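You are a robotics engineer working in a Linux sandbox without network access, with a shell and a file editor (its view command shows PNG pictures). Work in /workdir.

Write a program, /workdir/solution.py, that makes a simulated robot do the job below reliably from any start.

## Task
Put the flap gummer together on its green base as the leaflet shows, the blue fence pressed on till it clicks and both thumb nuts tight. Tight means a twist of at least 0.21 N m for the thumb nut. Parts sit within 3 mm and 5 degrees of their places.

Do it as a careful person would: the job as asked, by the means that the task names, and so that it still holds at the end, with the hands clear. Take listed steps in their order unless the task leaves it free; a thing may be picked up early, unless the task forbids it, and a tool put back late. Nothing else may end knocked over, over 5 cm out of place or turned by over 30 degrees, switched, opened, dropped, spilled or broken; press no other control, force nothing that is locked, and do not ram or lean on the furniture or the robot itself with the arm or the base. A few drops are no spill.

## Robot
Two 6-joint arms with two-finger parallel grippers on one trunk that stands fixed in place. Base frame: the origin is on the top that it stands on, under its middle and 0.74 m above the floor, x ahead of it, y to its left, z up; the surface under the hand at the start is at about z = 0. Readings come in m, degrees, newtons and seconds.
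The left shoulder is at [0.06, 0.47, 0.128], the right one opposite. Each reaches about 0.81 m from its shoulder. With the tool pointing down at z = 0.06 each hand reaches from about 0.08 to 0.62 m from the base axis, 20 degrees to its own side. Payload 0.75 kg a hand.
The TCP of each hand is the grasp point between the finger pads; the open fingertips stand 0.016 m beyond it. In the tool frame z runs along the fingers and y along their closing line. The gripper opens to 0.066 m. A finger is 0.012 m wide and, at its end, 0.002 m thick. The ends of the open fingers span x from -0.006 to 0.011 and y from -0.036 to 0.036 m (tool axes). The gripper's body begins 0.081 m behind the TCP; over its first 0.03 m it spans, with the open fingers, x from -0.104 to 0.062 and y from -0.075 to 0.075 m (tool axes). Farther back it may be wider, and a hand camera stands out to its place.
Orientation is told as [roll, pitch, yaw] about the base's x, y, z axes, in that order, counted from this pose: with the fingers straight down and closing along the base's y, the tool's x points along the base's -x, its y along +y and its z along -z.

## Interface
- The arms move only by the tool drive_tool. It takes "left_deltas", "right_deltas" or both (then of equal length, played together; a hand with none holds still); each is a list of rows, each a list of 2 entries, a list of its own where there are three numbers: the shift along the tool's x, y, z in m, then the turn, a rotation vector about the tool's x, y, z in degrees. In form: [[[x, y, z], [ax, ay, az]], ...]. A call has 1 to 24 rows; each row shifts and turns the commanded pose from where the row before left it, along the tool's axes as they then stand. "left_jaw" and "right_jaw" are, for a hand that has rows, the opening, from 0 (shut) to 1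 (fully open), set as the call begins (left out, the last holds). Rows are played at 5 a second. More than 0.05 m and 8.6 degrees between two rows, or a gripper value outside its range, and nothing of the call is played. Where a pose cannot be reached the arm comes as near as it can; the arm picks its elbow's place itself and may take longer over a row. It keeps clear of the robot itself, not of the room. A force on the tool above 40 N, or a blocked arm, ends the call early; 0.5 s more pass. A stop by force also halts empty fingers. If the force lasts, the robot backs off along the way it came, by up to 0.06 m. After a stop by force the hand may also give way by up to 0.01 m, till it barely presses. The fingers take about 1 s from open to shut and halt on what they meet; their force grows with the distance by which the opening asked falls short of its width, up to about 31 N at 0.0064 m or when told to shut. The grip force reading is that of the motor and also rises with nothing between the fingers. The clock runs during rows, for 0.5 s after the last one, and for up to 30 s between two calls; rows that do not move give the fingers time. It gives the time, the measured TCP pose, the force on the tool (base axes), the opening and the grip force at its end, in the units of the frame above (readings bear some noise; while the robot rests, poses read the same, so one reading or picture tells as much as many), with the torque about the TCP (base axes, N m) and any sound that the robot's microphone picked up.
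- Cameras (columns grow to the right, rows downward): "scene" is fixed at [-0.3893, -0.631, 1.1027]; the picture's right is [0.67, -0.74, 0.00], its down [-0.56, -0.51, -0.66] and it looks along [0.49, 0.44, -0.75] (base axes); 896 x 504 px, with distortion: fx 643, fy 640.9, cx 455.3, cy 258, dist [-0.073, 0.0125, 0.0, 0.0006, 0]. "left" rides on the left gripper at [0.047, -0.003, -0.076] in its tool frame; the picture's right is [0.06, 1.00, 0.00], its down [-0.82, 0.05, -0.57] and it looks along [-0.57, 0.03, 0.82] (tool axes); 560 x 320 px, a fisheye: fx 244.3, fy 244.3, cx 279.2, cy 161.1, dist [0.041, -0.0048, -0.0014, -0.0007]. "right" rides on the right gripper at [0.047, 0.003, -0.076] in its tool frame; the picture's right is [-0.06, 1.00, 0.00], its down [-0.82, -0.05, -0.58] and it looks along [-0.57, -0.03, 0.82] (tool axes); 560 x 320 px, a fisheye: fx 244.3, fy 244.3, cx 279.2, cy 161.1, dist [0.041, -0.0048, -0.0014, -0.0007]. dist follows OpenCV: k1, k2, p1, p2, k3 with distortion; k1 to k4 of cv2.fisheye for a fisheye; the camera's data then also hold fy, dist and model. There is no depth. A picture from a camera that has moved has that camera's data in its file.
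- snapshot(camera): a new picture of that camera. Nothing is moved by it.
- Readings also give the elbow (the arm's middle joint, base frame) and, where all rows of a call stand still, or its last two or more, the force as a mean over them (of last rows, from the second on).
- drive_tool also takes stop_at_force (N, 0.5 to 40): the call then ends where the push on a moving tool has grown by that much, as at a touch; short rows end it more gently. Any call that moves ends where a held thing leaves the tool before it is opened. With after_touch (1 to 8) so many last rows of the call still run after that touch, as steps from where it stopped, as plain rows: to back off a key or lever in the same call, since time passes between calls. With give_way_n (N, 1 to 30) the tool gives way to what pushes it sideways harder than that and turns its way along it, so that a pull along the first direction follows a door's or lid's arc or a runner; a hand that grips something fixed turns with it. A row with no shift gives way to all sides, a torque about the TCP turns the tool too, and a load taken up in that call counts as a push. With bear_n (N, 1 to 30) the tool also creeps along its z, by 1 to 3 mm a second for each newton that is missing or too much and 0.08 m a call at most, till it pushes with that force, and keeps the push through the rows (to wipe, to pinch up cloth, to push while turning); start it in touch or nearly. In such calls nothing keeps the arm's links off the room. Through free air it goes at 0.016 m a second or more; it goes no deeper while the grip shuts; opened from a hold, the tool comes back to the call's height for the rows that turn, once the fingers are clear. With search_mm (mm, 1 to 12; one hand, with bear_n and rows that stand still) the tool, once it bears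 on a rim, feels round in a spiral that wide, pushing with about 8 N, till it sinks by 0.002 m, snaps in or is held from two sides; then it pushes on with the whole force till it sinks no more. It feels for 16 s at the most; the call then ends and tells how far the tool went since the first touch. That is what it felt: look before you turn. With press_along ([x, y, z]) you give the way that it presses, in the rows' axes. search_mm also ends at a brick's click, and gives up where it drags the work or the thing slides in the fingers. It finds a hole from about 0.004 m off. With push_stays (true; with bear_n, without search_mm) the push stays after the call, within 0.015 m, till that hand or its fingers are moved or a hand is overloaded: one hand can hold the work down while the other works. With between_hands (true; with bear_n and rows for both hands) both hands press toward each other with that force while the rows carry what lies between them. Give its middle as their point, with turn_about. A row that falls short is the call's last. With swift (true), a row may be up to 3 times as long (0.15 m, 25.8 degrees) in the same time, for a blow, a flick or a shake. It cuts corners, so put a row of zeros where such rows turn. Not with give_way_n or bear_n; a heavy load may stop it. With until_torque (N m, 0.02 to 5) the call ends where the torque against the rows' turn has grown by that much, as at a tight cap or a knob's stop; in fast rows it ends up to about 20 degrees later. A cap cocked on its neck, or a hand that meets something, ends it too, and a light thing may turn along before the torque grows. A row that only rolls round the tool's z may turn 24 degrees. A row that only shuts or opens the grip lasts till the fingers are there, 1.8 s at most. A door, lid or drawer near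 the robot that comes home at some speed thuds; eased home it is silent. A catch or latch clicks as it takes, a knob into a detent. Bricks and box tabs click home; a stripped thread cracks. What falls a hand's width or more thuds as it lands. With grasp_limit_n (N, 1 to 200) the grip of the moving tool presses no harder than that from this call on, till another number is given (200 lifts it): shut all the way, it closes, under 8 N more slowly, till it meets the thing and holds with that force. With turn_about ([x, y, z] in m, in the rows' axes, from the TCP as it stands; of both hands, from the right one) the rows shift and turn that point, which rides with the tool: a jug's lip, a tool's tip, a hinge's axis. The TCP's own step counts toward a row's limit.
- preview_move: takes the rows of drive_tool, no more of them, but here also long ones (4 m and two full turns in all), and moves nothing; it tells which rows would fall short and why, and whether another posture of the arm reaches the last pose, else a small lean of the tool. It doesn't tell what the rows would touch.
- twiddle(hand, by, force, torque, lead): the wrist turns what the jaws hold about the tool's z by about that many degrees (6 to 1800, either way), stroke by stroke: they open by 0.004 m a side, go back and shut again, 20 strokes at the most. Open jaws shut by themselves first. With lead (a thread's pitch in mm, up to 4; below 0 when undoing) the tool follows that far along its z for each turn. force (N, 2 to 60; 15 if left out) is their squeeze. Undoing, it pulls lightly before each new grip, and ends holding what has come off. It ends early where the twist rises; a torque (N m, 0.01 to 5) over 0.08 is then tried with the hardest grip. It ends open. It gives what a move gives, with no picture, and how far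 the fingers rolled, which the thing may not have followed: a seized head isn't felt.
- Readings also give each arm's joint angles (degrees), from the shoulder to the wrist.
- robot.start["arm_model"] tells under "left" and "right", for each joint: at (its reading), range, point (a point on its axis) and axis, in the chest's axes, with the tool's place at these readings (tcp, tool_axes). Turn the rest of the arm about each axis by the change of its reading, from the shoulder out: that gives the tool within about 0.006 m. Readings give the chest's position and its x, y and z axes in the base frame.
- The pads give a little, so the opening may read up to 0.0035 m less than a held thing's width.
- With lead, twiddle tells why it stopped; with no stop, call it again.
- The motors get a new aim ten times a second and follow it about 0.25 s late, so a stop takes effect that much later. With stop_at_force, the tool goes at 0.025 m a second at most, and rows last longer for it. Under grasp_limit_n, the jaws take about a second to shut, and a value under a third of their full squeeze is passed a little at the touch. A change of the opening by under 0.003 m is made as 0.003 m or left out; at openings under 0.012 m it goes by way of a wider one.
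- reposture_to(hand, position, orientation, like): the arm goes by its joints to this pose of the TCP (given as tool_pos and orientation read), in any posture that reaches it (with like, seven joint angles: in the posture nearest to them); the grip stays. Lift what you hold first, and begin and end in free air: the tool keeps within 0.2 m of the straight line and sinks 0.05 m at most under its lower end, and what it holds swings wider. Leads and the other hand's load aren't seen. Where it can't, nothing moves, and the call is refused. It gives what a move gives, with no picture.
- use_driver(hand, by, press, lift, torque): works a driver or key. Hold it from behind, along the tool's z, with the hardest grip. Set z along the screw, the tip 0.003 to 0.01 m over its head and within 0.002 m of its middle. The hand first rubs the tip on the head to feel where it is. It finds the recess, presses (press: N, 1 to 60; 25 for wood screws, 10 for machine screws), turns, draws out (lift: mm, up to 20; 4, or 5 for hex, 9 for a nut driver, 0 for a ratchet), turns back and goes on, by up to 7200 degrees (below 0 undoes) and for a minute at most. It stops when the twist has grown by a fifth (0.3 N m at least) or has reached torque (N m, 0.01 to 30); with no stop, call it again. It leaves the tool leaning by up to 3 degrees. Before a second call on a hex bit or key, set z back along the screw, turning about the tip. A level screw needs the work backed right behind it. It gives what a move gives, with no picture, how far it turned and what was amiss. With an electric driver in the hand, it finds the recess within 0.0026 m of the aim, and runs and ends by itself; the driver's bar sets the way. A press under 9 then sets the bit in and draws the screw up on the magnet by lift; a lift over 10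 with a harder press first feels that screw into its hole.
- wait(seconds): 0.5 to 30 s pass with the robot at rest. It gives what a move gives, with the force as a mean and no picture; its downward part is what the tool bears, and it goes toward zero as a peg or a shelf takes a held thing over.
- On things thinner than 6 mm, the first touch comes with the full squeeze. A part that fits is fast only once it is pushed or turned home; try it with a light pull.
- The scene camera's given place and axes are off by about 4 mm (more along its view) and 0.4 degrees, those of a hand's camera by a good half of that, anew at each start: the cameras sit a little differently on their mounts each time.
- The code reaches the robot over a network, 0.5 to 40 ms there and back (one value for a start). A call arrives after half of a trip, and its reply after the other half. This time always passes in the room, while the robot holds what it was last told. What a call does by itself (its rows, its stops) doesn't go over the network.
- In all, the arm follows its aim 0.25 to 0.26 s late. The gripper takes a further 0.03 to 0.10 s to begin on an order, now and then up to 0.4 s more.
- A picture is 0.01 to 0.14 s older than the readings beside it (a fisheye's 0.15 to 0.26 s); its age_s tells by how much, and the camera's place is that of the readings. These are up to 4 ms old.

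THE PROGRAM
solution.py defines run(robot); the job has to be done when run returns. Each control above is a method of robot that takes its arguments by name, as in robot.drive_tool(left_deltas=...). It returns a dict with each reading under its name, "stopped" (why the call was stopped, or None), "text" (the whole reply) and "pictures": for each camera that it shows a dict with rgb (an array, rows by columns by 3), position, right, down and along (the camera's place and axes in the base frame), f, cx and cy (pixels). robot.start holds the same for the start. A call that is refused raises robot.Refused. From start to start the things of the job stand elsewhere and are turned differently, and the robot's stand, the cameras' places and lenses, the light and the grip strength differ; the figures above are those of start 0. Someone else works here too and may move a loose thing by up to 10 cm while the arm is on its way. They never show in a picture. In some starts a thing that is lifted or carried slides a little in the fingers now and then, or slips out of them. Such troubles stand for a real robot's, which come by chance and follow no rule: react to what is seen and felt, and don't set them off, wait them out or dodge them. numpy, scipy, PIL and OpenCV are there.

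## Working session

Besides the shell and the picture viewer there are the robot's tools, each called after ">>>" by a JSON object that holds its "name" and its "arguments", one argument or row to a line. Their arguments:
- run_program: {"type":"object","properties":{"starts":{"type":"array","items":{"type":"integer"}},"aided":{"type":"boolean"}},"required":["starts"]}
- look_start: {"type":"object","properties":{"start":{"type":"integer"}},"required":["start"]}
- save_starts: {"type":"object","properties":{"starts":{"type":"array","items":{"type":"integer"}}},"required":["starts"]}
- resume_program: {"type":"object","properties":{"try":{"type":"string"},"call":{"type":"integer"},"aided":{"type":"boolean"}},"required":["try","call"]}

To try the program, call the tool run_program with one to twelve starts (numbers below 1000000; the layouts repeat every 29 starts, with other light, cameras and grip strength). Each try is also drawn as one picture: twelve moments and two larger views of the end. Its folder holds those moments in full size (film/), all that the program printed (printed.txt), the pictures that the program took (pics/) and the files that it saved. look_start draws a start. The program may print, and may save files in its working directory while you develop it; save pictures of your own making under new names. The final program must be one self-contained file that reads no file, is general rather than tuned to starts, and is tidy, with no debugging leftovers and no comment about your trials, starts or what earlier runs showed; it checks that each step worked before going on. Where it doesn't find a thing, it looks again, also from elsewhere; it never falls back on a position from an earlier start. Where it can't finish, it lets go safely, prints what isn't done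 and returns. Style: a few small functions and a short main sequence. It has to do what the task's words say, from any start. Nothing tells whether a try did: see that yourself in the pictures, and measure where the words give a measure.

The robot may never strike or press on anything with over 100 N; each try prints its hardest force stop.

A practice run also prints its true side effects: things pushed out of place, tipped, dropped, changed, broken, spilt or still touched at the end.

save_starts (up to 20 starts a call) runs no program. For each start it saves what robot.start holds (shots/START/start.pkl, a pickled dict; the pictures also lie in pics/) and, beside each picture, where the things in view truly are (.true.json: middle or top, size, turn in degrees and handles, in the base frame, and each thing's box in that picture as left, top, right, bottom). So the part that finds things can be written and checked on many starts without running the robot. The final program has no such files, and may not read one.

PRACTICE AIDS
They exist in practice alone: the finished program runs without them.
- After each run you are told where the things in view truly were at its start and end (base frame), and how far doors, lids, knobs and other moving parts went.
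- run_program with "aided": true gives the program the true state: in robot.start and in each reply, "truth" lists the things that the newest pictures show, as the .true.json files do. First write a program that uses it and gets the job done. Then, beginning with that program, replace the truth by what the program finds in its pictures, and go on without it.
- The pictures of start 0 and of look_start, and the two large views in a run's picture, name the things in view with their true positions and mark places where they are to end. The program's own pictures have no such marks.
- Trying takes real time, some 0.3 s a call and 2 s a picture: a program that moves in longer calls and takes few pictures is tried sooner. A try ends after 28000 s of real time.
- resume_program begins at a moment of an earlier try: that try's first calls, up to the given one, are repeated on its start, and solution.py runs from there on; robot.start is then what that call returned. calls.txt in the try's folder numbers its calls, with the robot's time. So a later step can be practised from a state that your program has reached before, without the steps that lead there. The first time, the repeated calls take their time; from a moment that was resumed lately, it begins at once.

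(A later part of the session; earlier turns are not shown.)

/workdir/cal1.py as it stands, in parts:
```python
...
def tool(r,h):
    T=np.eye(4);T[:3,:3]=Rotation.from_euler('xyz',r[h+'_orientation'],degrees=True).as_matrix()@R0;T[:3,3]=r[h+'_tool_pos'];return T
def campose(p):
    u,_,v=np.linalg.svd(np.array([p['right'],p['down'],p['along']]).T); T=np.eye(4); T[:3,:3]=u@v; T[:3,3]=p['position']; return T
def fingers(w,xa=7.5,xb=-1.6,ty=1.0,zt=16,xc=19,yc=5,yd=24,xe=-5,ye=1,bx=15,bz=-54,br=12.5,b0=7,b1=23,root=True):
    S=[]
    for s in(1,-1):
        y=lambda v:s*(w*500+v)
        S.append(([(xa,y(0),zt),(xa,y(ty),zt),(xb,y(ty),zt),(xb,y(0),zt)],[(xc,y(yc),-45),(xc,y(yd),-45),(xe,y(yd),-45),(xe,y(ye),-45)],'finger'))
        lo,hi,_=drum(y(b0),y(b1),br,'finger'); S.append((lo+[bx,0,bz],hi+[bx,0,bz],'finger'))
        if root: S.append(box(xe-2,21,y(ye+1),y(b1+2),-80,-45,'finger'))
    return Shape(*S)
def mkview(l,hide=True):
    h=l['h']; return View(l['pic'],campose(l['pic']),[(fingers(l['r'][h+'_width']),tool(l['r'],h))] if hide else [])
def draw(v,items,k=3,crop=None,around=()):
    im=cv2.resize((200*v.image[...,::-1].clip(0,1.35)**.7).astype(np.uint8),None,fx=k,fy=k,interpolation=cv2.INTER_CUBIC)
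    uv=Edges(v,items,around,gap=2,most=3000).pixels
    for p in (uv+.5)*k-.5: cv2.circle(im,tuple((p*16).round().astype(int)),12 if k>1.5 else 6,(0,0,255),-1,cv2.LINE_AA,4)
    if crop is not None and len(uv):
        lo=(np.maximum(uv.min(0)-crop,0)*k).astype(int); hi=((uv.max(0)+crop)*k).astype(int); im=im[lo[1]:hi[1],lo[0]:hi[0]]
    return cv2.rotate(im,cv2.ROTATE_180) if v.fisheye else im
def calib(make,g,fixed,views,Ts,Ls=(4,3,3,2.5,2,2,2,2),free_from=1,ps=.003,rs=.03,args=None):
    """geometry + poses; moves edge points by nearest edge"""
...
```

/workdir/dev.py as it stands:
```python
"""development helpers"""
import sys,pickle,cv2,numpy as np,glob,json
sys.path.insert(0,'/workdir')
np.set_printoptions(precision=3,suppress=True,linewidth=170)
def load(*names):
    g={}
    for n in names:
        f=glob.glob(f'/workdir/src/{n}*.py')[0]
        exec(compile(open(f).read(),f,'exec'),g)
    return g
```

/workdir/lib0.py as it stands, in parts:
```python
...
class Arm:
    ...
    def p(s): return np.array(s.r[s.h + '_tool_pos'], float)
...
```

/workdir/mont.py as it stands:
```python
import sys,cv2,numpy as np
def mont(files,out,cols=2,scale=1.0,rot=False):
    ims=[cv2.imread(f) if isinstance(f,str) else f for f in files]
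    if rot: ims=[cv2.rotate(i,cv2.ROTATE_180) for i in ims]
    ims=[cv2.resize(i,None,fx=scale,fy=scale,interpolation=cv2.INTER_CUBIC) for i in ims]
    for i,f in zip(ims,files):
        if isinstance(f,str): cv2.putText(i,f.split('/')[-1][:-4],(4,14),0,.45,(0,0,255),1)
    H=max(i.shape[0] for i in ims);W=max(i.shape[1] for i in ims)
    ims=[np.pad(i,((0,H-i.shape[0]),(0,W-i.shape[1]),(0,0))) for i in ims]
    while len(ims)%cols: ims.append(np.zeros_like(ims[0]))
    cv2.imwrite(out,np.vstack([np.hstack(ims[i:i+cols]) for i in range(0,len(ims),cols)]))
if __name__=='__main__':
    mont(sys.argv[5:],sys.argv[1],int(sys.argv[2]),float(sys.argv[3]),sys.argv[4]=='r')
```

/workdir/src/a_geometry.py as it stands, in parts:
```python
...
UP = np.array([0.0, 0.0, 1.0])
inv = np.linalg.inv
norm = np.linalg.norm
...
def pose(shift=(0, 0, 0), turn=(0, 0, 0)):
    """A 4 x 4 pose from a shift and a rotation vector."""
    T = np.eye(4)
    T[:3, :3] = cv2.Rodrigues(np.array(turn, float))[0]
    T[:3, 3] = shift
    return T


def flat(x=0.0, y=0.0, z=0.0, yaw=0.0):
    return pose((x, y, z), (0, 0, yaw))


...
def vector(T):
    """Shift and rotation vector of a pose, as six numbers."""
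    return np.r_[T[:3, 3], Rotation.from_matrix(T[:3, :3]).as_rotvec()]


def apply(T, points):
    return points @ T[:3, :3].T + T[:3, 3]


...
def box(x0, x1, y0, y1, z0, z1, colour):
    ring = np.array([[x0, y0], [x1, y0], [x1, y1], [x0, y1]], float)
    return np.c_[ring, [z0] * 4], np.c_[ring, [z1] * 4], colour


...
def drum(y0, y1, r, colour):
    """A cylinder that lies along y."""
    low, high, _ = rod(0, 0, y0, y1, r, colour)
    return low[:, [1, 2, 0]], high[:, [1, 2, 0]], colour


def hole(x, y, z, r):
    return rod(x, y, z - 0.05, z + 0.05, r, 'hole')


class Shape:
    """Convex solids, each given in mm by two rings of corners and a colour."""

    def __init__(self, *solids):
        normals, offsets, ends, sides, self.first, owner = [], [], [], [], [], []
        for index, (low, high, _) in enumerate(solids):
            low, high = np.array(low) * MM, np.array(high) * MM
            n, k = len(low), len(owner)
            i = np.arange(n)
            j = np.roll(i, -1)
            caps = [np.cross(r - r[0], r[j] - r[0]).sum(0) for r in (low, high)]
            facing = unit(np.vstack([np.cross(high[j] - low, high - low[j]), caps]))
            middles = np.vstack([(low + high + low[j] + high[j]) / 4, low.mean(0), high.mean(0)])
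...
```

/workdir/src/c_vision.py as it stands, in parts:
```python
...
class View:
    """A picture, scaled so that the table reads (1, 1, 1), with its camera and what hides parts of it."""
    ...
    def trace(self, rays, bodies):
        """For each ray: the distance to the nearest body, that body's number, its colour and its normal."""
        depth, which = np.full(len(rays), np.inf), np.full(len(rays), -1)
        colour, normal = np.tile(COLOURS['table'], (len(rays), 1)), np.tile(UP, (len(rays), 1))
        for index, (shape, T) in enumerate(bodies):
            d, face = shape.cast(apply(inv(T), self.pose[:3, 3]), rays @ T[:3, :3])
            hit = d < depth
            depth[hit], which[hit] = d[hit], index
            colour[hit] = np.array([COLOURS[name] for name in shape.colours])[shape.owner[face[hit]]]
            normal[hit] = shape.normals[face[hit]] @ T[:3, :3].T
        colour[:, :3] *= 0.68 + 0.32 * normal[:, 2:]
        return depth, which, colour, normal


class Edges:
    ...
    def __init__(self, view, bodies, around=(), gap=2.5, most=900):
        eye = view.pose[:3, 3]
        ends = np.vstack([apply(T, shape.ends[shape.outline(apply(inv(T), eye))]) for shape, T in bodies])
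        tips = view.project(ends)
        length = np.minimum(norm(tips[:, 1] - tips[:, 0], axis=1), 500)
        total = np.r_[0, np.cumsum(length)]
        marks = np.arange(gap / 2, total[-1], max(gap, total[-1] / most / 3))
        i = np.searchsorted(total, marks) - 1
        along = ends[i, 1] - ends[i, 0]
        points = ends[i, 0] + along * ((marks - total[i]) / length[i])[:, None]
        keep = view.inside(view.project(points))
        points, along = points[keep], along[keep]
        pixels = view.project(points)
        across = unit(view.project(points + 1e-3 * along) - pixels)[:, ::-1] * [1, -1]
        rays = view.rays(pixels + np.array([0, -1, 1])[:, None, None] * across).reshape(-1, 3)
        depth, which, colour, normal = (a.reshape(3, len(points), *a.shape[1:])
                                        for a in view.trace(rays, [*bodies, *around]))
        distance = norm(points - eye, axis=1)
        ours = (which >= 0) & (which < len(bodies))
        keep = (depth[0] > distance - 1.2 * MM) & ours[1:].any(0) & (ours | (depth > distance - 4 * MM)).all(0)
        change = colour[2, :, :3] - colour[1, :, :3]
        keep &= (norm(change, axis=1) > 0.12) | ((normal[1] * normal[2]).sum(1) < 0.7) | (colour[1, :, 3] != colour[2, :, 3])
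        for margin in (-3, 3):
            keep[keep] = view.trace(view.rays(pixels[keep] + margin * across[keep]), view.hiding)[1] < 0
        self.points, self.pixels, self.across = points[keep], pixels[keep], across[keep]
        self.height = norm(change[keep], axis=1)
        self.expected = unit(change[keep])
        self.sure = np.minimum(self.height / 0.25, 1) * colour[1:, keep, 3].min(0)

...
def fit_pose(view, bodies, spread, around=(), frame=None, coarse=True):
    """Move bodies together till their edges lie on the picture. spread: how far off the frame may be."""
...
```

View /workdir/v/a.png

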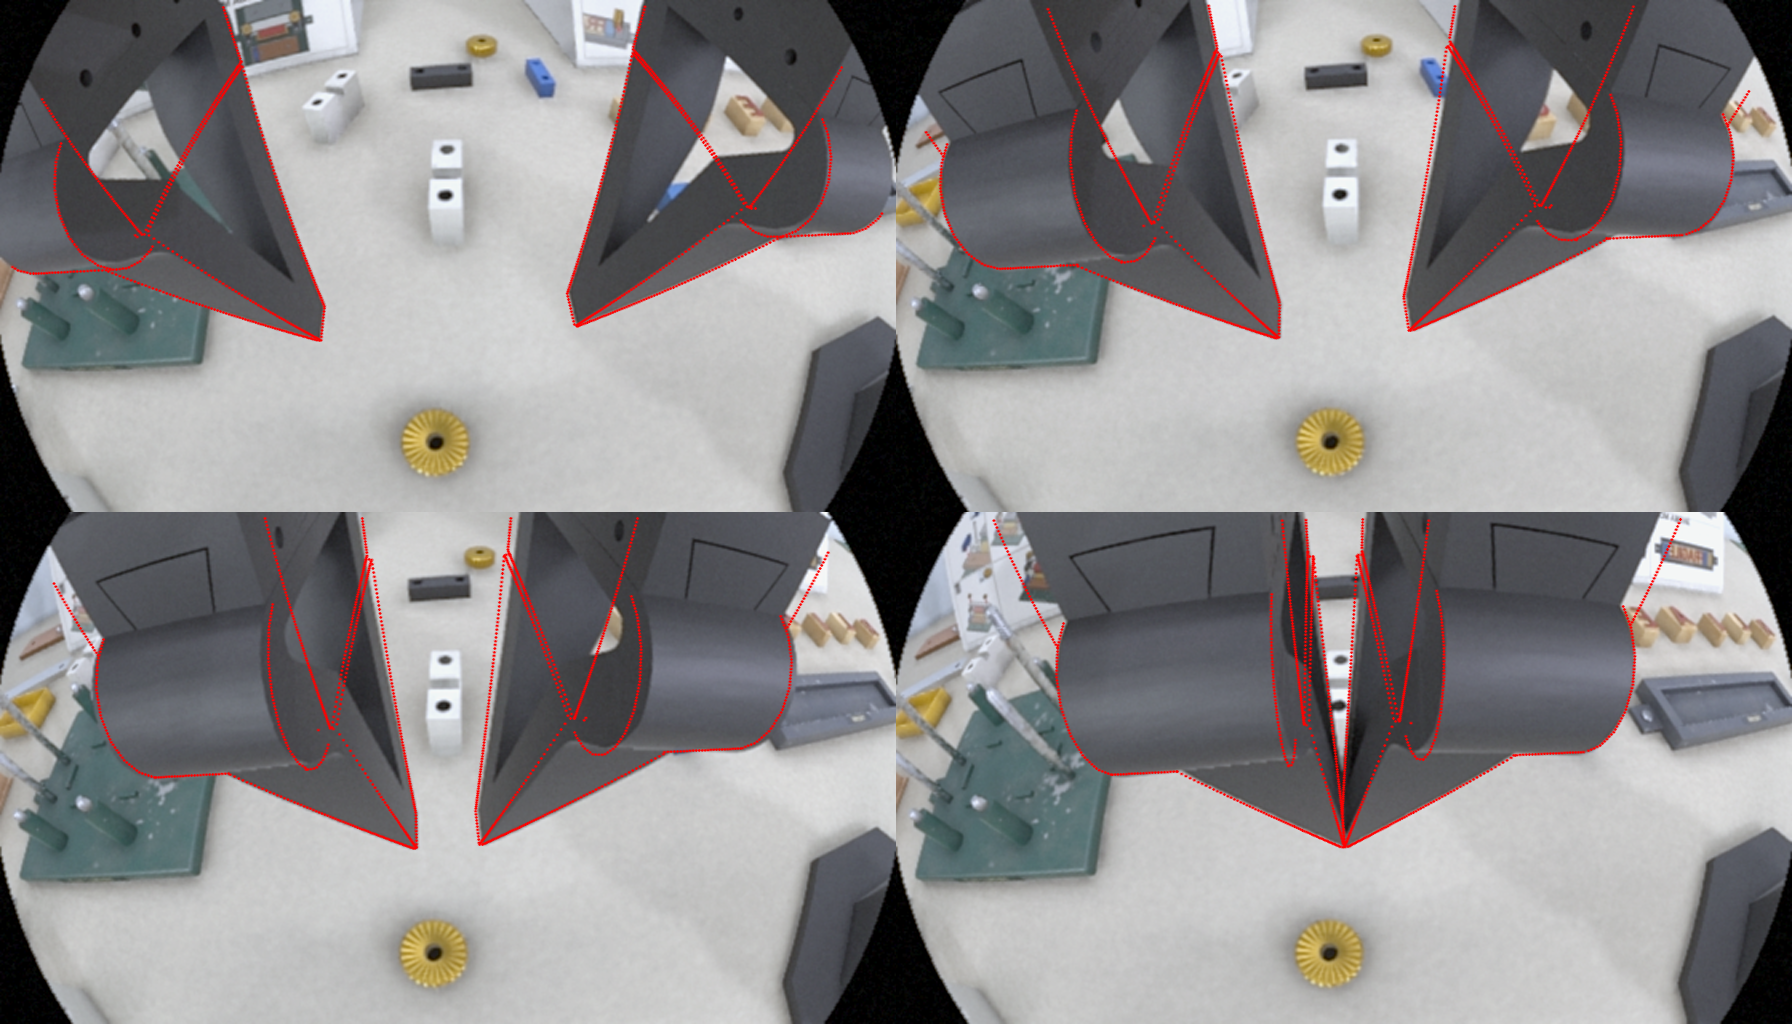

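```bash
cd /workdir; python3 - <<'EOF'
s=open('src/c_vision.py').read()
s=s.replace("""        keep &= (norm(change, axis=1) > 0.12) | ((normal[1] * normal[2]).sum(1) < 0.7) | (colour[1, :, 3] != colour[2, :, 3])
""","""        keep &= (norm(change, axis=1) > 0.12) | ((normal[1] * normal[2]).sum(1) < 0.7)
        keep &= colour[1:, :, 3].min(0) > 0
""")
s=s.replace("""            normal[hit] = shape.normals[face[hit]] @ T[:3, :3].T
""","""            normal[hit] = shape.normals[face[hit]] @ T[:3, :3].T if shape.faceted else UP
""")
s=s.replace("""        keep &= colour[1:, :, 3].min(0) > 0
""","")
open('src/c_vision.py','w').write(s)
s=open('src/a_geometry.py').read()
s=s.replace('''    """Convex solids, each given in mm by two rings of corners and a colour."""

    def __init__(self, *solids):
''','''    """Convex solids, each given in mm by two rings of corners and a colour. Unless faceted, only its outline shows."""

    def __init__(self, *solids, faceted=True):
        self.faceted = faceted
''')
open('src/a_geometry.py','w').write(s)
s=open('cal1.py').read()
s=s.replace("xa=7.5,xb=-1.6,ty=1.0,zt=16,xc=19,yc=5,yd=24,xe=-5,ye=1,bx=15,bz=-54,br=12.5,b0=7,b1=23,root","xa=8.26,xb=-1.59,ty=.8,zt=16,xc=20.7,yc=4.4,yd=26.9,xe=-19,ye=3.9,bx=18.2,bz=-51.2,br=9.75,b0=6.1,b1=24.2,root")
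s=s.replace("box(xe-2,21,y(ye+1),y(b1+2),-80,-45,'finger'))\n    return Shape(*S)","box(xe-2,22,y(ye+1),y(b1),-80,-45,'finger'))\n    return Shape(*S,faceted=False)")
open('cal1.py','w').write(s)
EOF
cat > t.py <<'EOF'
from cal1 import *
import time
V=[];Ts=[];A=[];D=[]
t0=time.time()
for s in range(29):
    d=pickle.load(open(f'shots/{s}/start.pkl','rb'))
    for h in('left','right'):
        v=View(d['pictures'][h],campose(d['pictures'][h])); T=tool(d,h)
        f=fit_pose(v,[(fingers(.066),T)],[.002]*3+[.004]*3)
        e=vector(inv(T)@f.pose); M=vector(inv(T)@v.pose); D.append(np.r_[e[:3]*1e3,np.degrees(e[3:]),f.share,M[:3]*1e3,np.degrees(M[3:])])
        V.append(v);Ts.append(f.pose)
D=np.array(D);print(time.time()-t0)
for k in(0,1): print(D[k::2].mean(0),'\n',D[k::2].std(0))
print(D[:10],D[:,6].min())
EOF
python3 t.py
```

```text
6.92571759223938
[ -0.098  -0.239   0.93    0.085   0.229   0.001   0.841  46.862  -2.728 -76.026 -28.081 -26.451  83.623] 
 [2.329 1.459 2.624 0.129 0.103 0.13  0.025 0.398 0.31  0.147 0.052 0.065 0.06 ]
[  0.623  -0.38    1.062   0.08    0.274  -0.052   0.828  47.041   2.803 -75.166 -26.863 -28.524  90.211] 
 [1.943 1.237 1.778 0.115 0.137 0.125 0.045 0.175 0.177 0.161 0.057 0.065 0.056]
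[[ -0.247  -3.008   0.272   0.253   0.422   0.004   0.868  46.734  -2.764 -75.822 -28.076 -26.527  83.621]
 [ -1.508  -1.893   3.668   0.037  -0.123   0.185   0.877  46.964   3.158 -75.23  -26.908 -28.653  90.242]
 [ -2.13    1.636   0.222   0.134   0.136  -0.158   0.859  46.626  -2.585 -76.086 -28.067 -26.592  83.607]
 [  2.578   0.5     1.869   0.216   0.25   -0.057   0.766  47.285   2.748 -75.431 -26.945 -28.654  90.184]
 [ -1.622  -0.781   0.299   0.012   0.187  -0.005   0.852  46.635  -2.467 -76.102 -28.122 -26.325  83.669]
 [  0.638  -0.503  -0.05   -0.09    0.232   0.029   0.87   46.998   3.009 -75.176 -26.893 -28.384  90.246]
 [ -4.427  -1.465   6.544   0.151   0.073  -0.014   0.848  46.294  -2.982 -76.118 -28.131 -26.478  83.603]
 [  0.234  -0.54    0.58    0.022   0.305  -0.007   0.864  47.27    2.91  -75.072 -26.927 -28.526  90.198]
 [  1.326  -2.143  -2.19    0.35    0.141  -0.182   0.873  47.345  -2.749 -75.999 -28.107 -26.47   83.618]
 [ -0.985  -0.976   3.266   0.189   0.29    0.012   0.781  46.993   2.812 -75.092 -26.865 -28.603  90.249]] 0.6991643454038998
```

```bash
cd /workdir; cat >> cal1.py <<'EOF'
def base(hx=87.4,hy=99.2,h=12,px=60,py=40,sr=8,sf=52,pr=4,ph=9,pt=2,pc=1.3,lx=19,ly=72,lr=4,lz=127,sz=100,tx=12,ty=122,th=8,ry=51.3,rx=27.5,rh=4.5,ra=22,rb=40,rc=11.5,rw=3):
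    S=[box(-hx,hx,-hy,hy,0,h,'green')]
    for s in(1,-1):
        S+=[box(-tx,tx,s*(hy-1),s*ty,0,th,'green')]
        for x in(px,-px):
            S+=[rod(x,s*py,h,sf,sr,'green'),rod(x,s*py,sf,sf+ph-pt,pr,'steel'),rod(x,s*py,sf+ph-pt,sf+ph,pr,'steel',pr-pc)]
        S+=[rod(lx,s*ly,h,lz,lr,'steel'),rod(-lx,s*ly,h,sz-2.5,lr,'steel'),rod(-lx,s*ly,sz-2.5,sz,lr,'steel',lr-1.5)]
        S+=[box(-rc,rc,s*ry,s*(ry+rw),h,h+rh,'green')]+[box(t*rx,t*(rx+rw),s*ra,s*rb,h,h+rh,'green') for t in(1,-1)]
    return Shape(*S)
def defaults(f):
    import inspect
    return {k:p.default for k,p in inspect.signature(f).parameters.items() if p.default is not p.empty}
def mount(l0):
    v=mkview(l0,False); T=tool(l0['r'],l0['h']); f=fit_pose(v,[(fingers(l0['r'][l0['h']+'_width']),T)],[.003]*3+[.002]*3)
    return inv(f.pose)@v.pose
def mkview2(l,M):
    h=l['h']; T=tool(l['r'],h); return View(l['pic'],T@M,[(fingers(l['r'][h+'_width']),T)])
EOF
cat > t.py <<'EOF'
from cal1 import *
import time
out={}
for run,ids,B in(('005_start0',range(16),flat(.314,-.003)),('006_start27',range(28,79),None)):
    LOG=pickle.load(open(f'runs/{run}/log.pkl','rb')); M=mount(LOG[ids[0]]); V=[];Ts=[]
    if B is None:
        d=pickle.load(open('shots/27/start.pkl','rb')); v=View(d['pictures']['scene'],campose(d['pictures']['scene']))
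        f=fit_pose(v,[(base(),flat(.30,.06))],[.02,.02,.003,.005,.005,.05]); print(vector(f.pose),f.share); B=f.pose
    for i in ids:
        v=mkview2(LOG[i],M); t0=time.time(); tl=tool(LOG[i]['r'],LOG[i]['h'])
        f=fit_pose(v,[(base(),B)],[.008]*3+[.04]*3,frame=tl)
        true=inv(f.pose@inv(tl))@tl
        print(i,round(time.time()-t0,2),round(f.share,2),f.count,(true[:3,3]-tl[:3,3])*1e3,np.degrees(Rotation.from_matrix(true[:3,:3]@tl[:3,:3].T).as_rotvec()),tl[:3,3]*1e3,LOG[i]['r'][LOG[i]['h']+'_orientation'])
        if f.share>.5: V.append(v);Ts.append(f.pose@inv(tl)@B)
    out[run]=(V[:16],Ts[:16])
V=sum((o[0] for o in out.values()),[]);Ts=sum((o[1] for o in out.values()),[])
g,Ts=calib(base,defaults(base),['h','px','py','ly'],V,Ts,Ls=(3,2.5,2,2,2))
EOF
python3 t.py | cut -c1-150
```

```text
0 0.16 0.91 491 [ 1.196 -3.138 -7.659] [-2.709 -2.152 -2.523] [281.1   9.3 179.4] [0.1, 17.4, 0.1]
1 0.2 0.88 751 [ 4.385 -1.051 -0.12 ] [-0.762 -2.718 -1.195] [229.1  21.6 128.3] [-1.3, -3.5, 0.4]
2 0.18 0.89 735 [ 1.76  -3.836 -7.7  ] [-2.356 -2.476 -2.617] [258.6  18.  164.9] [-2.3, 10.1, 26.8]
3 0.19 0.79 744 [ 4.741 -1.602 -0.455] [-1.157 -2.314 -0.852] [246.8 -17.4 134.8] [0.1, -3.5, 44.9]
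4 0.19 0.87 666 [ 1.232 -4.493 -7.161] [-2.602 -2.375 -2.4  ] [265.4   6.2 166.2] [-2.1, 11.8, 76.2]
5 0.18 0.83 683 [ 4.723 -2.411 -1.009] [-1.675 -2.282 -0.895] [281.2 -27.6 133.9] [0.3, -3.4, 89.8]
6 0.17 0.89 498 [ 1.856 -4.063  0.817] [-0.659 -2.963 -2.533] [281.   15.1 180. ] [-1.2, 18.1, 133.7]
7 0.19 0.9 620 [ 4.428 -2.504 -1.484] [-1.981 -2.379 -1.293] [315.8 -16.2 132.3] [1.1, -3.4, 135.0]
8 0.19 0.88 563 [ 3.511 -1.314 -4.862] [-2.23  -2.155 -1.434] [281.   19.  172.3] [0.3, 19.2, -39.6]
9 0.2 0.82 640 [ 3.279 -1.176 -0.959] [-0.881 -3.026 -1.792] [237.   52.4 152. ] [0.6, -3.6, -39.8]
10 0.19 0.87 641 [ 4.934 -2.136 -2.562] [-1.747 -2.559 -1.196] [265.5 -39.3 151.8] [0.9, 8.4, 0.4]
11 0.19 0.87 657 [  1.353  -4.716 -10.4  ] [-3.054 -2.025 -2.199] [269.2  42.  137.5] [-0.7, 9.4, 0.1]
12 0.18 0.91 610 [ 1.925 -2.339 -1.904] [-1.788 -2.316 -2.294] [317.5  20.2 133.2] [-0.2, 9.5, -0.5]
13 0.18 0.85 706 [ 4.102 -1.993 -2.146] [-1.307 -2.679 -1.415] [217.1  22.  141.8] [-0.5, 8.7, 0.7]
14 0.19 0.9 755 [4.69  1.09  2.673] [ 0.088 -2.582 -0.228] [249.1 -37.8 124.5] [1.4, -21.7, -0.3]
15 0.18 0.81 763 [ 2.026 -1.985 -1.669] [-1.305 -1.74  -0.007] [255.6 -72.5 112.9] [0.5, -20.3, 70.1]
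[ 0.311  0.068 -0.     0.001 -0.     0.006] 0.7537257195426267
28 0.15 0.9 548 [ 3.328 27.129  0.293] [ 1.952  2.773 -1.927] [304.8  52.4 170. ] [0.5, 0.0, 0.1]
29 0.15 0.87 575 [ 3.687 27.351 -0.143] [ 1.953  2.88  -1.808] [263.2  85.1 183.7] [0.7, 0.1, 0.4]
30 0.16 0.87 588 [ 3.71  27.492 -0.048] [ 1.895  2.856 -1.953] [295.2  52.3 176.6] [0.1, -0.5, -45.0]
31 0.18 0.87 586 [ 3.658 27.863 -0.953] [ 1.651  2.808 -1.845] [264.7  87.3 183. ] [0.1, 0.2, -45.2]
32 0.17 0.9 456 [ 3.941 27.891 -0.078] [ 1.83   2.889 -1.948] [294.4  53.1 175.5] [0.0, -0.4, -89.7]
33 0.17 0.87 576 [ 4.028 27.286 -0.278] [ 1.773  2.913 -2.008] [265.9  88.6 185.4] [-0.4, 0.5, -90.2]
34 0.16 0.92 502 [ 3.863 27.74   0.401] [ 1.682  2.742 -1.975] [294.6  50.1 175.5] [0.7, 0.0, -135.1]
35 0.17 0.92 408 [ 3.428 27.761 -0.669] [ 1.71   2.754 -1.822] [264.7  88.  185.9] [-0.2, 0.1, -135.1]
36 0.17 0.88 543 [ 3.961 27.474  0.406] [ 1.876  2.924 -2.01 ] [296.   52.3 175.8] [-0.3, 0.1, 39.7]
37 0.17 0.85 520 [ 3.265 27.523  0.131] [ 1.765  2.888 -1.947] [263.4  88.8 185.3] [0.4, -0.1, 40.2]
38 0.18 0.82 484 [ 2.574 26.612  0.251] [ 1.792  3.034 -1.851] [296.2  99.  178.4] [-0.9, -0.5, 0.3]
39 0.18 0.83 500 [ 2.506 26.474  0.447] [ 1.729  3.058 -1.932] [297.6 100.5 177.4] [-0.9, -0.3, 0.3]
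40 0.18 0.85 508 [ 2.212 26.966  0.464] [ 1.65   2.997 -1.878] [299.2 100.8 176. ] [-0.7, -0.2, 0.3]
41 0.18 0.85 517 [ 1.972 26.395  0.448] [ 1.603  3.048 -1.89 ] [300.2 102.3 174.6] [-0.4, 0.0, 0.3]
42 0.18 0.82 497 [ 2.402 26.924  0.073] [ 1.549  3.093 -1.937] [301.3 102.1 174.3] [-0.4, 0.0, 0.3]
43 0.18 0.84 513 [ 2.16  27.16  -0.004] [ 1.565  3.059 -1.876] [302.5 101.8 174.7] [-0.4, 0.0, 0.3]
44 0.19 0.83 496 [ 0.861 26.384 -0.002] [ 1.667  2.943 -1.891] [305.5 101.9 175.3] [-0.4, 0.0, 0.3]
45 0.18 0.86 520 [ 2.123 27.315  0.236] [ 1.533  3.072 -1.945] [305.6 101.6 175.4] [-0.4, 0.0, 0.3]
46 0.19 0.87 519 [ 2.41  26.984  0.113] [ 1.698  3.069 -1.921] [306.  100.9 175.4] [-0.7, -0.1, 0.3]
47 0.18 0.86 507 [ 2.871 26.812  1.15 ] [ 1.466  2.965 -1.927] [305.2 101.6 173.2] [-0.5, 0.0, 0.3]
48 0.18 0.83 498 [ 2.572 26.271  0.478] [ 1.845  2.803 -1.717] [303.5 101.1 172.5] [-0.4, 0.1, 0.4]
49 0.17 0.83 510 [ 2.906 27.116  0.372] [ 1.602  3.051 -1.922] [302.7 100.9 172. ] [-0.4, 0.1, 0.4]
50 0.17 0.84 512 [ 2.937 27.059  0.819] [ 1.565  3.043 -1.915] [301.4 100.8 170.2] [-0.2, 0.2, 0.4]
51 0.18 0.85 522 [ 2.809 27.14   0.078] [ 1.612  3.082 -1.898] [300.  100.9 169.2] [-0.1, 0.3, 0.4]
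52 0.18 0.82 494 [ 3.    27.12   0.298] [ 1.564  3.06  -1.908] [298.4 100.1 168.8] [0.0, 0.3, 0.4]
53 0.18 0.84 509 [ 2.748 27.177  0.114] [ 1.569  3.062 -1.874] [296.8 100.4 168.7] [0.0, 0.3, 0.4]
54 0.18 0.83 508 [ 2.521 27.27   0.179] [ 1.57   2.946 -1.854] [295.8 100.2 169.4] [-0.1, 0.3, 0.4]
55 0.17 0.83 504 [ 2.417 27.203  0.098] [ 1.586  3.033 -1.862] [295.3 100.2 169.2] [0.0, 0.3, 0.4]
56 0.18 0.83 498 [ 2.435 27.089  0.17 ] [ 1.596  3.059 -1.869] [295.3 100.3 169.2] [0.0, 0.3, 0.4]
57 0.17 0.83 487 [ 2.431 26.846  0.251] [ 1.644  3.061 -1.867] [295.3 100.4 169.3] [0.0, 0.3, 0.4]
58 0.18 0.85 521 [ 2.347 26.872  0.122] [ 1.61   3.112 -1.885] [295.4 100.8 169.4] [0.0, 0.3, 0.3]
59 0.17 0.85 516 [ 2.084 27.067 -0.015] [ 1.509  3.041 -1.897] [296.7 101.4 170. ] [0.0, 0.3, 0.3]
60 0.17 0.84 506 [ 2.165 27.012  0.058] [ 1.528  3.057 -1.898] [297.1 101.7 170.2] [0.0, 0.3, 0.3]
61 0.17 0.83 511 [ 2.118 26.366  0.71 ] [ 1.61   3.019 -1.802] [297.7 103.  168.6] [0.0, 0.3, 0.3]
62 0.17 0.86 526 [ 2.486 26.351  0.476] [ 1.512  3.077 -1.853] [298.2 104.4 169.2] [0.0, 0.3, 0.3]
63 0.17 0.81 496 [ 2.492 25.598  0.732] [ 1.978  3.102 -1.74 ] [297.7 105.4 169. ] [0.0, 0.4, 0.3]
64 0.17 0.83 505 [ 2.369 26.819  0.176] [ 1.614  3.115 -1.824] [297.6 107.1 169. ] [0.0, 0.3, 0.3]
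65 0.17 0.83 503 [ 2.541 26.821  0.228] [ 1.642  3.093 -1.835] [297.5 107.3 169. ] [0.0, 0.4, 0.3]
66 0.17 0.83 503 [ 2.542 26.941  0.086] [ 1.591  3.126 -1.875] [297.3 107.6 169.2] [0.1, 0.4, 0.3]
67 0.18 0.82 502 [ 2.707 26.894  0.369] [ 1.562  3.205 -1.876] [297.3 107.7 169.4] [0.1, 0.4, 0.3]
68 0.17 0.82 497 [ 2.154 27.096  0.381] [ 1.622  3.026 -1.848] [298.  106.5 170.9] [-0.1, 0.3, 0.3]
69 0.17 0.81 490 [ 2.481 26.548  0.56 ] [ 1.76   3.004 -1.872] [297.7 106.3 171.7] [-0.2, 0.3, 0.4]
70 0.18 0.85 524 [ 2.04  27.479  0.761] [ 1.577  2.971 -1.863] [298.7 104.7 173.4] [-0.4, 0.1, 0.4]
71 0.17 0.84 503 [ 2.229 27.394  0.326] [ 1.642  2.997 -1.89 ] [299.  102.5 173.9] [-0.5, 0.1, 0.4]
72 0.17 0.86 522 [ 2.471 27.096  0.273] [ 1.629  2.963 -1.893] [299.1 102.  174.4] [-0.5, 0.1, 0.4]
73 0.17 0.84 506 [ 2.525 27.166  0.252] [ 1.577  3.007 -1.93 ] [299.1 100.1 174. ] [-0.4, 0.1, 0.4]
74 0.17 0.82 500 [ 2.514 26.985  0.651] [ 1.603  2.967 -1.885] [298.5  98.9 173.9] [-0.4, 0.1, 0.4]
75 0.17 0.81 493 [ 2.466 27.061  0.35 ] [ 1.652  3.07  -1.931] [298.7  98.5 173.8] [-0.5, 0.0, 0.4]
76 0.17 0.82 490 [ 2.646 27.034  0.37 ] [ 1.716  3.074 -1.94 ] [298.9  98.  173.8] [-0.6, 0.0, 0.4]
77 0.17 0.83 491 [ 2.433 26.937  0.305] [ 1.733  3.006 -1.907] [298.9  98.  173.4] [-0.6, 0.0, 0.4]
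78 0.18 0.79 456 [ 2.273 24.548  1.17 ] [ 2.251  3.062 -1.677] [298.3  99.  171.9] [-0.3, 0.1, 0.4]
{'hx': 87.29, 'hy': 99.18, 'h': 12.0, 'px': 60.0, 'py': 40.0, 'sr': 7.75, 'sf': 52.1, 'pr': 2.59, 'ph': 8.9, 'pt': 0.06, 'pc': -0.01, 'lx': 19.03, 'ly
```

```bash
cd /workdir; cat >> cal1.py <<'EOF'
JI=[0,1,3,4,5,6]
def screws(model,q):
    T=np.eye(4);out=[]
    for j in JI:
        a=np.array(model['axis'][j]);p=np.array(model['point'][j])+[0,0,.128]
        out.append((T[:3,:3]@a,apply(T,p)))
        T=T@pose(p)@pose(turn=a*np.radians(q[j]-model['at'][j]))@pose(-p)
    E=np.eye(4);E[:3,:3]=np.array(model['tool_axes']).T;E[:3,3]=np.array(model['tcp'])+[0,0,.128]
    return out,T@E
EOF
cat > t.py <<'EOF'
from cal1 import *
for run,st,ids,B in(('005_start0',0,range(16),flat(.314,-.003)),('006_start27',27,range(28,41),flat(.311,.068))):
    LOG=pickle.load(open(f'runs/{run}/log.pkl','rb')); M=mount(LOG[ids[0]]); d=pickle.load(open(f'shots/{st}/start.pkl','rb')); J=[];Y=[]
    for i in ids:
        l=LOG[i];h=l['h'];v=mkview2(l,M); tl=tool(l['r'],h)
        f=fit_pose(v,[(base(),B)],[.008]*3+[.04]*3,frame=tl)
        true=inv(f.pose@inv(tl))@tl
        S,E=screws(d['arm_model'][h],l['r'][h+'_joint angles'])
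        if i%5==0: print('fk',vector(inv(tl)@E)*[1e3,1e3,1e3,57,57,57])
        p=tl[:3,3]
        Jj=np.array([np.r_[np.cross(a,p-c),a] for a,c in S]).T
        tq=np.array([Jj[2,k] for k in range(6)])
        Jb=np.array([[1,0,0,0,0,0],[0,1,0,0,0,0],np.r_[np.cross(UP,p-B[:3,3]),UP]]).T
        J.append(np.c_[Jj,Jj[:,[1,2]]*tq[[1,2]],Jb]);Y.append(np.r_[true[:3,3]-p,Rotation.from_matrix(true[:3,:3]@tl[:3,:3].T).as_rotvec()])
    W=np.tile([1e3,1e3,1e3,300,300,300],len(J));J=np.vstack(J)*W[:,None];Y=np.concatenate(Y)*W
    for sg in(1e-6,.05):
        pr=np.diag(np.array([.04]*6+[sg]*2+[.01,.01,.02])**-2.)
        x=np.linalg.solve(J.T@J+pr,J.T@Y);print(np.degrees(x[:8]),x[8:]);r=((Y-J@x)/W).reshape(-1,6)*[1e3,1e3,1e3,57,57,57];print(r.std(0))
    print(r.round(1))
EOF
python3 t.py | cut -c1-150
```

```text
fk [-0.021 -0.207 -0.079 -0.029 -0.022  0.017]
fk [-0.055 -0.127 -0.441  0.049 -0.053  0.029]
fk [-0.286 -0.141 -0.296 -0.056 -0.038  0.06 ]
fk [ 0.227 -0.349  0.414 -0.029  0.015  0.09 ]
[ 0.667  0.997 -1.239 -2.992  0.627  2.274 -0.     0.   ] [-0.001 -0.002  0.004]
[0.566 0.988 2.433 0.487 0.231 0.181]
[ 0.657  0.722  1.927 -2.995  0.316  2.231  0.264  8.483] [-0.001 -0.001  0.003]
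[0.635 1.11  2.198 0.409 0.191 0.141]
[[-0.7 -0.2 -0.7 -0.  -0.1 -0.2]
 [ 0.4  0.8  1.3  0.3  0.1  0.1]
 [-0.3 -0.6 -2.5 -0.3  0.1 -0.2]
 [ 0.2  0.1  0.7  0.1  0.3  0.1]
 [-0.7 -1.2 -3.3 -0.8  0.4 -0. ]
 [ 0.3 -0.2  0.8 -0.1  0.1  0.1]
 [ 0.4 -1.   2.5  0.3 -0.1 -0. ]
 [ 0.6  0.4  1.3 -0.1 -0.  -0. ]
 [ 0.5  1.5  0.2  0.  -0.2 -0. ]
 [ 0.3  1.3  1.2  0.2 -0.3  0.2]
 [ 0.7  1.3  1.2  0.4 -0.2 -0.1]
 [-0.9 -1.5 -5.2 -1.   0.4 -0. ]
 [-0.2  1.1  3.2  0.5 -0.1 -0.1]
 [ 0.5  1.   2.   0.5  0.  -0. ]
 [ 0.4 -0.1  0.2  0.2  0.1  0.3]
 [-1.6 -2.5 -2.  -0.3 -0.   0. ]]
fk [ 0.081  0.106 -0.045  0.012  0.013 -0.038]
fk [ 0.367  0.017  0.332  0.056  0.036 -0.036]
fk [-0.035  0.506 -0.61   0.046  0.022 -0.066]
[-1.272 -0.581  0.816  1.64   2.713 -2.64  -0.    -0.   ] [ 0.006  0.013 -0.017]
[0.282 0.365 0.432 0.125 0.086 0.052]
[-1.271 -0.591  0.737  1.64   2.708 -2.638 -0.004 -0.305] [ 0.006  0.013 -0.017]
[0.281 0.366 0.434 0.125 0.086 0.052]
[[-0.6 -0.1 -0.1  0.2 -0.2  0. ]
 [ 0.1 -0.3 -0.1  0.1  0.   0.1]
 [ 0.1  0.3 -0.2  0.   0.  -0. ]
 [ 0.3  0.3 -0.8 -0.2 -0.   0. ]
 [ 0.2  0.5 -0.3  0.   0.   0. ]
 [ 0.6 -0.2 -0.2 -0.1  0.1 -0.1]
 [-0.   0.3  0.3 -0.1 -0.1 -0. ]
 [ 0.   0.2 -0.5 -0.2 -0.1  0.1]
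 [ 0.1  0.2  0.2  0.1  0.1 -0. ]
 [-0.2  0.1  0.1 -0.1  0.  -0.1]
 [-0.2 -0.7  0.6  0.2  0.1  0. ]
 [-0.1 -0.7  0.6  0.1  0.1 -0. ]
 [-0.3  0.2  0.7 -0.   0.1 -0. ]]
```

```bash
cd /workdir; cat >> cal1.py <<'EOF'
def block(hl=28,hw=9,h=36.5,nw=4.5,nd=9,hx=19,hr=4.6):
    return Shape(box(-hl,hl,-hw,hw,0,h-nd,'white'),box(-hl,-nw,-hw,hw,h-nd,h,'white'),box(nw,hl,-hw,hw,h-nd,h,'white'),hole(hx,0,h,hr),hole(-hx,0,h,hr))
def plate(col):
    def f(hl,hw,h,hx,hr,hy=0): return Shape(box(-hl,hl,-hw,hw,0,h,col),hole(hx,hy,h,hr),hole(-hx,hy,h,hr))
    return f
def feed(hl=70,hw=24,h=10,hx=40,hr=4.6,hy=0,px=60,py=13,pr=3,ph=10):
    return Shape(box(-hl,hl,-hw,hw,0,h,'brown'),hole(hx,hy,h,hr),hole(-hx,hy,h,hr),*[rod(px,s*py,h,h+ph,pr,'steel') for s in(1,-1)])
def pan(hl=50,hw=26,h=22,t=2.5,fl=2):
    return Shape(box(-hl,hl,-hw,hw,0,fl,'yellow'),*[box(-hl,hl,s*hw,s*(hw-t),fl,h,'yellow') for s in(1,-1)],*[box(s*hl,s*(hl-t),t-hw,hw-t,fl,h,'yellow') for s in(1,-1)])
def xdrum(a,b,r,c):
    lo,hi,_=drum(a,b,r,c); return lo[:,[1,0,2]],hi[:,[1,0,2]],c
def rubber(r=18,hb=40,ar=4,hl=83,c0=58,c1=62,cr=6.5):
    return Shape(xdrum(-hb,hb,r,'red'),*[xdrum(s*hb,s*hl,ar,'steel') for s in(1,-1)],*[xdrum(s*c0,s*c1,cr,'steel') for s in(1,-1)])
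def gum(r=18,hb=40,ar=4,hl=83,c0=58,c1=62,cr=6.5,k0=86,k1=100,kr=21):
    return Shape(xdrum(-hb,hb,r,'brass'),xdrum(hb,k0,ar,'steel'),xdrum(-hb,-hl,ar,'steel'),*[xdrum(s*c0,s*c1,cr,'steel') for s in(1,-1)],xdrum(k0,k1,kr,'black'))
def nut(r=15,h=15,hr=4,r0=15,h0=2):
    return Shape(rod(0,0,0,h,r,'brass'),hole(0,0,h,hr))
EOF
cat > t.py <<'EOF'
from cal1 import *
L27=pickle.load(open('runs/006_start27/log.pkl','rb'));L0=pickle.load(open('runs/005_start0/log.pkl','rb'))
M={(27,'left'):mount(L27[10]),(0,'right'):mount(L0[0]),(27,'right'):mount(L27[0])}
D={(27,'left'):(27,[-1.272,-0.581,0.816,1.64,2.713,-2.64]),(0,'right'):(0,[0.667,0.997,-1.239,-2.992,0.627,2.274])}
def view(st,i):
    l=(L27 if st==27 else L0)[i];h=l['h'];T=tool(l['r'],h)
    if (st,h) in D:
        q=np.array(l['r'][h+'_joint angles']);m=pickle.load(open(f'shots/{st}/start.pkl','rb'))['arm_model'][h];q2=q.copy();q2[JI]+=D[st,h][1]
        T=screws(m,q2)[1]@inv(screws(m,q)[1])@T
    return View(l['pic'],T@M[st,h],[(fingers(l['r'][h+'_width']),T)])
ims=[]
d=lambda x,y,a,z=0:flat(x,y,z,np.radians(a))
jobs=[('block',block,defaults(block),['hl'],[(0,16,d(.193,-.211,14)),(0,17,d(.193,-.211,14)),(27,6,d(.461,.155,170)),(27,10,d(.461,.155,170))]),
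('cap',plate('black'),dict(hl=28,hw=9,h=16,hx=19,hr=4.6),['hl','h'],[(0,21,d(.427,-.218,176))]),
('fence',plate('blue'),dict(hl=22,hw=7,h=16,hx=13,hr=3.4),['hl','h'],[(0,20,d(.375,-.379,0)),(0,19,d(.375,-.379,0))]),
('nut',nut,dict(r=15,h=15,hr=4),['h'],[(0,19,d(.294,-.335,0))]),
('pan',pan,defaults(pan),['hl'],[(27,i,d(.433,.287,-97)) for i in(10,11,12)]),
('feed',feed,defaults(feed),['hl'],[(27,i,d(.63,.398,-93)) for i in(5,13,14,15,20)]),
('deliv',plate('grey'),dict(hl=70,hw=24,h=10,hx=40,hr=4.6,hy=0),['hl'],[(27,i,d(.336,.515,-82)) for i in(16,17,18)]),
('bar',plate('alloy'),dict(hl=88,hw=12,h=10,hx=72,hr=4.6),['hl'],[(27,i,d(.504,.33,94)) for i in(19,20,11,12,5)]),
('gum',gum,defaults(gum),['kr'],[(27,i,d(.142+.002,.283+.008,-106,.0185)) for i in(22,23,24)]),
('rub',rubber,defaults(rubber),['hl'],[(27,i,d(.123,.122,11,.018)) for i in(25,26,27,22)])]
for name,mk,g,fx,obs in jobs:
    V=[];Ts=[]
    for st,i,T in obs:
        v=view(st,i); f=fit_pose(v,[(mk(**g),T)],[.008,.008,.004,.02,.02,.05]); f=fit_pose(v,[(mk(**g),f.pose)],[.003,.003,.004,.02,.02,.03]); print('  ',name,i,round(f.share,2),f.count,vector(inv(T)@f.pose)*[1e3,1e3,1e3,57,57,57])
        if f.share>.3: V.append(v);Ts.append(f.pose)
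    g,Ts=calib(mk,g,fx,V,Ts,Ls=(6,5,4,4,3,3,2.5,2,2))
    ims+=[cv2.resize(x,None,fx=380/max(x.shape),fy=380/max(x.shape),interpolation=cv2.INTER_AREA) for x in[draw(v,[(mk(**g),T)],4,8) for v,T in list(zip(V,Ts))[:2]]]
mont(ims,'v/a.png',5)
EOF
python3 t.py | cut -c1-190
```

```text
   block 16 0.9 203 [ 3.597 -0.143 -0.649 -0.035 -0.831 -0.296]
   block 17 0.67 199 [ 2.715 -0.61   1.836 -1.578  0.768  0.015]
   block 6 0.78 110 [ 9.534 -4.462 -0.204  0.28   0.615  0.493]
   block 10 0.9 161 [ 9.248 -2.825  0.939 -0.389  0.505  1.709]
{'hl': 28.0, 'hw': 9.02, 'h': 38.33, 'nw': 3.97, 'nd': 8.97, 'hx': 19.07, 'hr': 4.59} med 0.17
   cap 21 0.94 130 [-4.193  1.119 -0.913  0.203 -2.124 -0.179]
{'hl': 28.0, 'hw': 9.05, 'h': 16.0, 'hx': 19.0, 'hr': 4.6} med 0.07
   fence 20 0.76 122 [ 5.428 -2.815 -0.773 -1.03  -0.097  0.046]
   fence 19 1.0 134 [ 7.002 -2.409 -1.39   0.795 -0.595  0.248]
{'hl': 22.0, 'hw': 6.9, 'h': 16.0, 'hx': 13.11, 'hr': 3.4} med 0.12
   nut 19 0.56 80 [ 4.037 -1.424  3.708  0.36  -0.744  0.012]
{'r': 15.01, 'h': 15.0, 'hr': 4.12} med 0.6
   pan 10 0.63 349 [-6.437 -8.293  7.361 -0.992  3.259  1.096]
   pan 11 0.49 266 [ -3.118 -13.251  -0.402   1.185  -0.96    0.91 ]
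   pan 12 0.6 234 [-4.465 -4.965 -5.4    3.079 -1.934 -0.487]
{'hl': 50.0, 'hw': 27.08, 'h': 19.77, 't': 0.01, 'fl': 0.06} med 0.32
   feed 5 0.98 169 [ -8.657 -11.044  -1.891   0.127   0.031   1.439]
   feed 13 0.66 182 [-5.972 -5.82   4.334  0.437  0.122  1.423]
   feed 14 0.78 242 [-5.943 -7.877  5.082  0.617  2.     1.732]
   feed 15 0.99 301 [ -6.865 -11.806   2.257   0.173  -0.119   1.523]
   feed 20 0.93 207 [ -7.776 -10.578   0.46    0.622   0.074   1.612]
{'hl': 70.0, 'hw': 24.46, 'h': 9.32, 'hx': 39.98, 'hr': 4.48, 'hy': -0.57, 'px': 58.15, 'py': 12.93, 'pr': 2.46, 'ph': 9.14} med 0.17
   deliv 16 0.4 108 [ -3.004 -12.599  11.75   -0.141  -1.082   1.976]
   deliv 17 0.56 173 [ -4.555 -13.572   2.961  -2.264   1.352   1.731]
   deliv 18 0.99 282 [ -4.521 -13.067  -0.4     0.292   0.013   1.677]
{'hl': 70.0, 'hw': 25.4, 'h': 9.21, 'hx': 40.4, 'hr': 4.53, 'hy': -0.67} med 0.24
   bar 19 1.0 212 [ 5.724 10.406  0.502 -0.244  0.782  0.584]
   bar 20 0.73 213 [ 6.013 10.447  1.301  0.568 -0.156  0.807]
   bar 11 0.86 158 [ 6.928 10.559  0.987 -0.72  -0.308  0.987]
   bar 12 0.86 166 [ 6.995  9.903  0.284 -1.852  0.055  0.721]
   bar 5 0.84 190 [ 6.966 10.956 -1.049 -0.292 -0.156  0.783]
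{'hl': 88.0, 'hw': 12.26, 'h': 16.25, 'hx': 72.39, 'hr': 4.46} med 0.17
   gum 22 0.88 275 [  1.634 -10.044  -5.537  -0.887  -3.7     1.249]
   gum 23 0.63 157 [-0.632 -7.801 -1.189  0.211 -1.694  0.689]
   gum 24 0.6 131 [-1.624 -7.267 -1.803 -1.335 -2.009  0.834]
{'r': 17.26, 'hb': 40.22, 'ar': 2.6, 'hl': 83.55, 'c0': 58.65, 'c1': 58.52, 'cr': 6.42, 'k0': 86.78, 'k1': 100.09, 'kr': 21.0} med 0.2
   rub 25 0.89 166 [-6.901  3.204 -1.438  0.104  0.287  1.323]
   rub 26 0.84 154 [-6.98   3.515 -1.198 -0.012  0.333  1.28 ]
   rub 27 0.75 148 [-6.199  3.731 -1.286 -0.08   0.877  0.863]
   rub 22 0.95 159 [-6.893  2.559 -0.954  0.099  0.131  0.86 ]
{'r': 17.81, 'hb': 39.72, 'ar': 1.29, 'hl': 83.0, 'c0': 58.43, 'c1': 61.55, 'cr': 6.66} med 0.23
```

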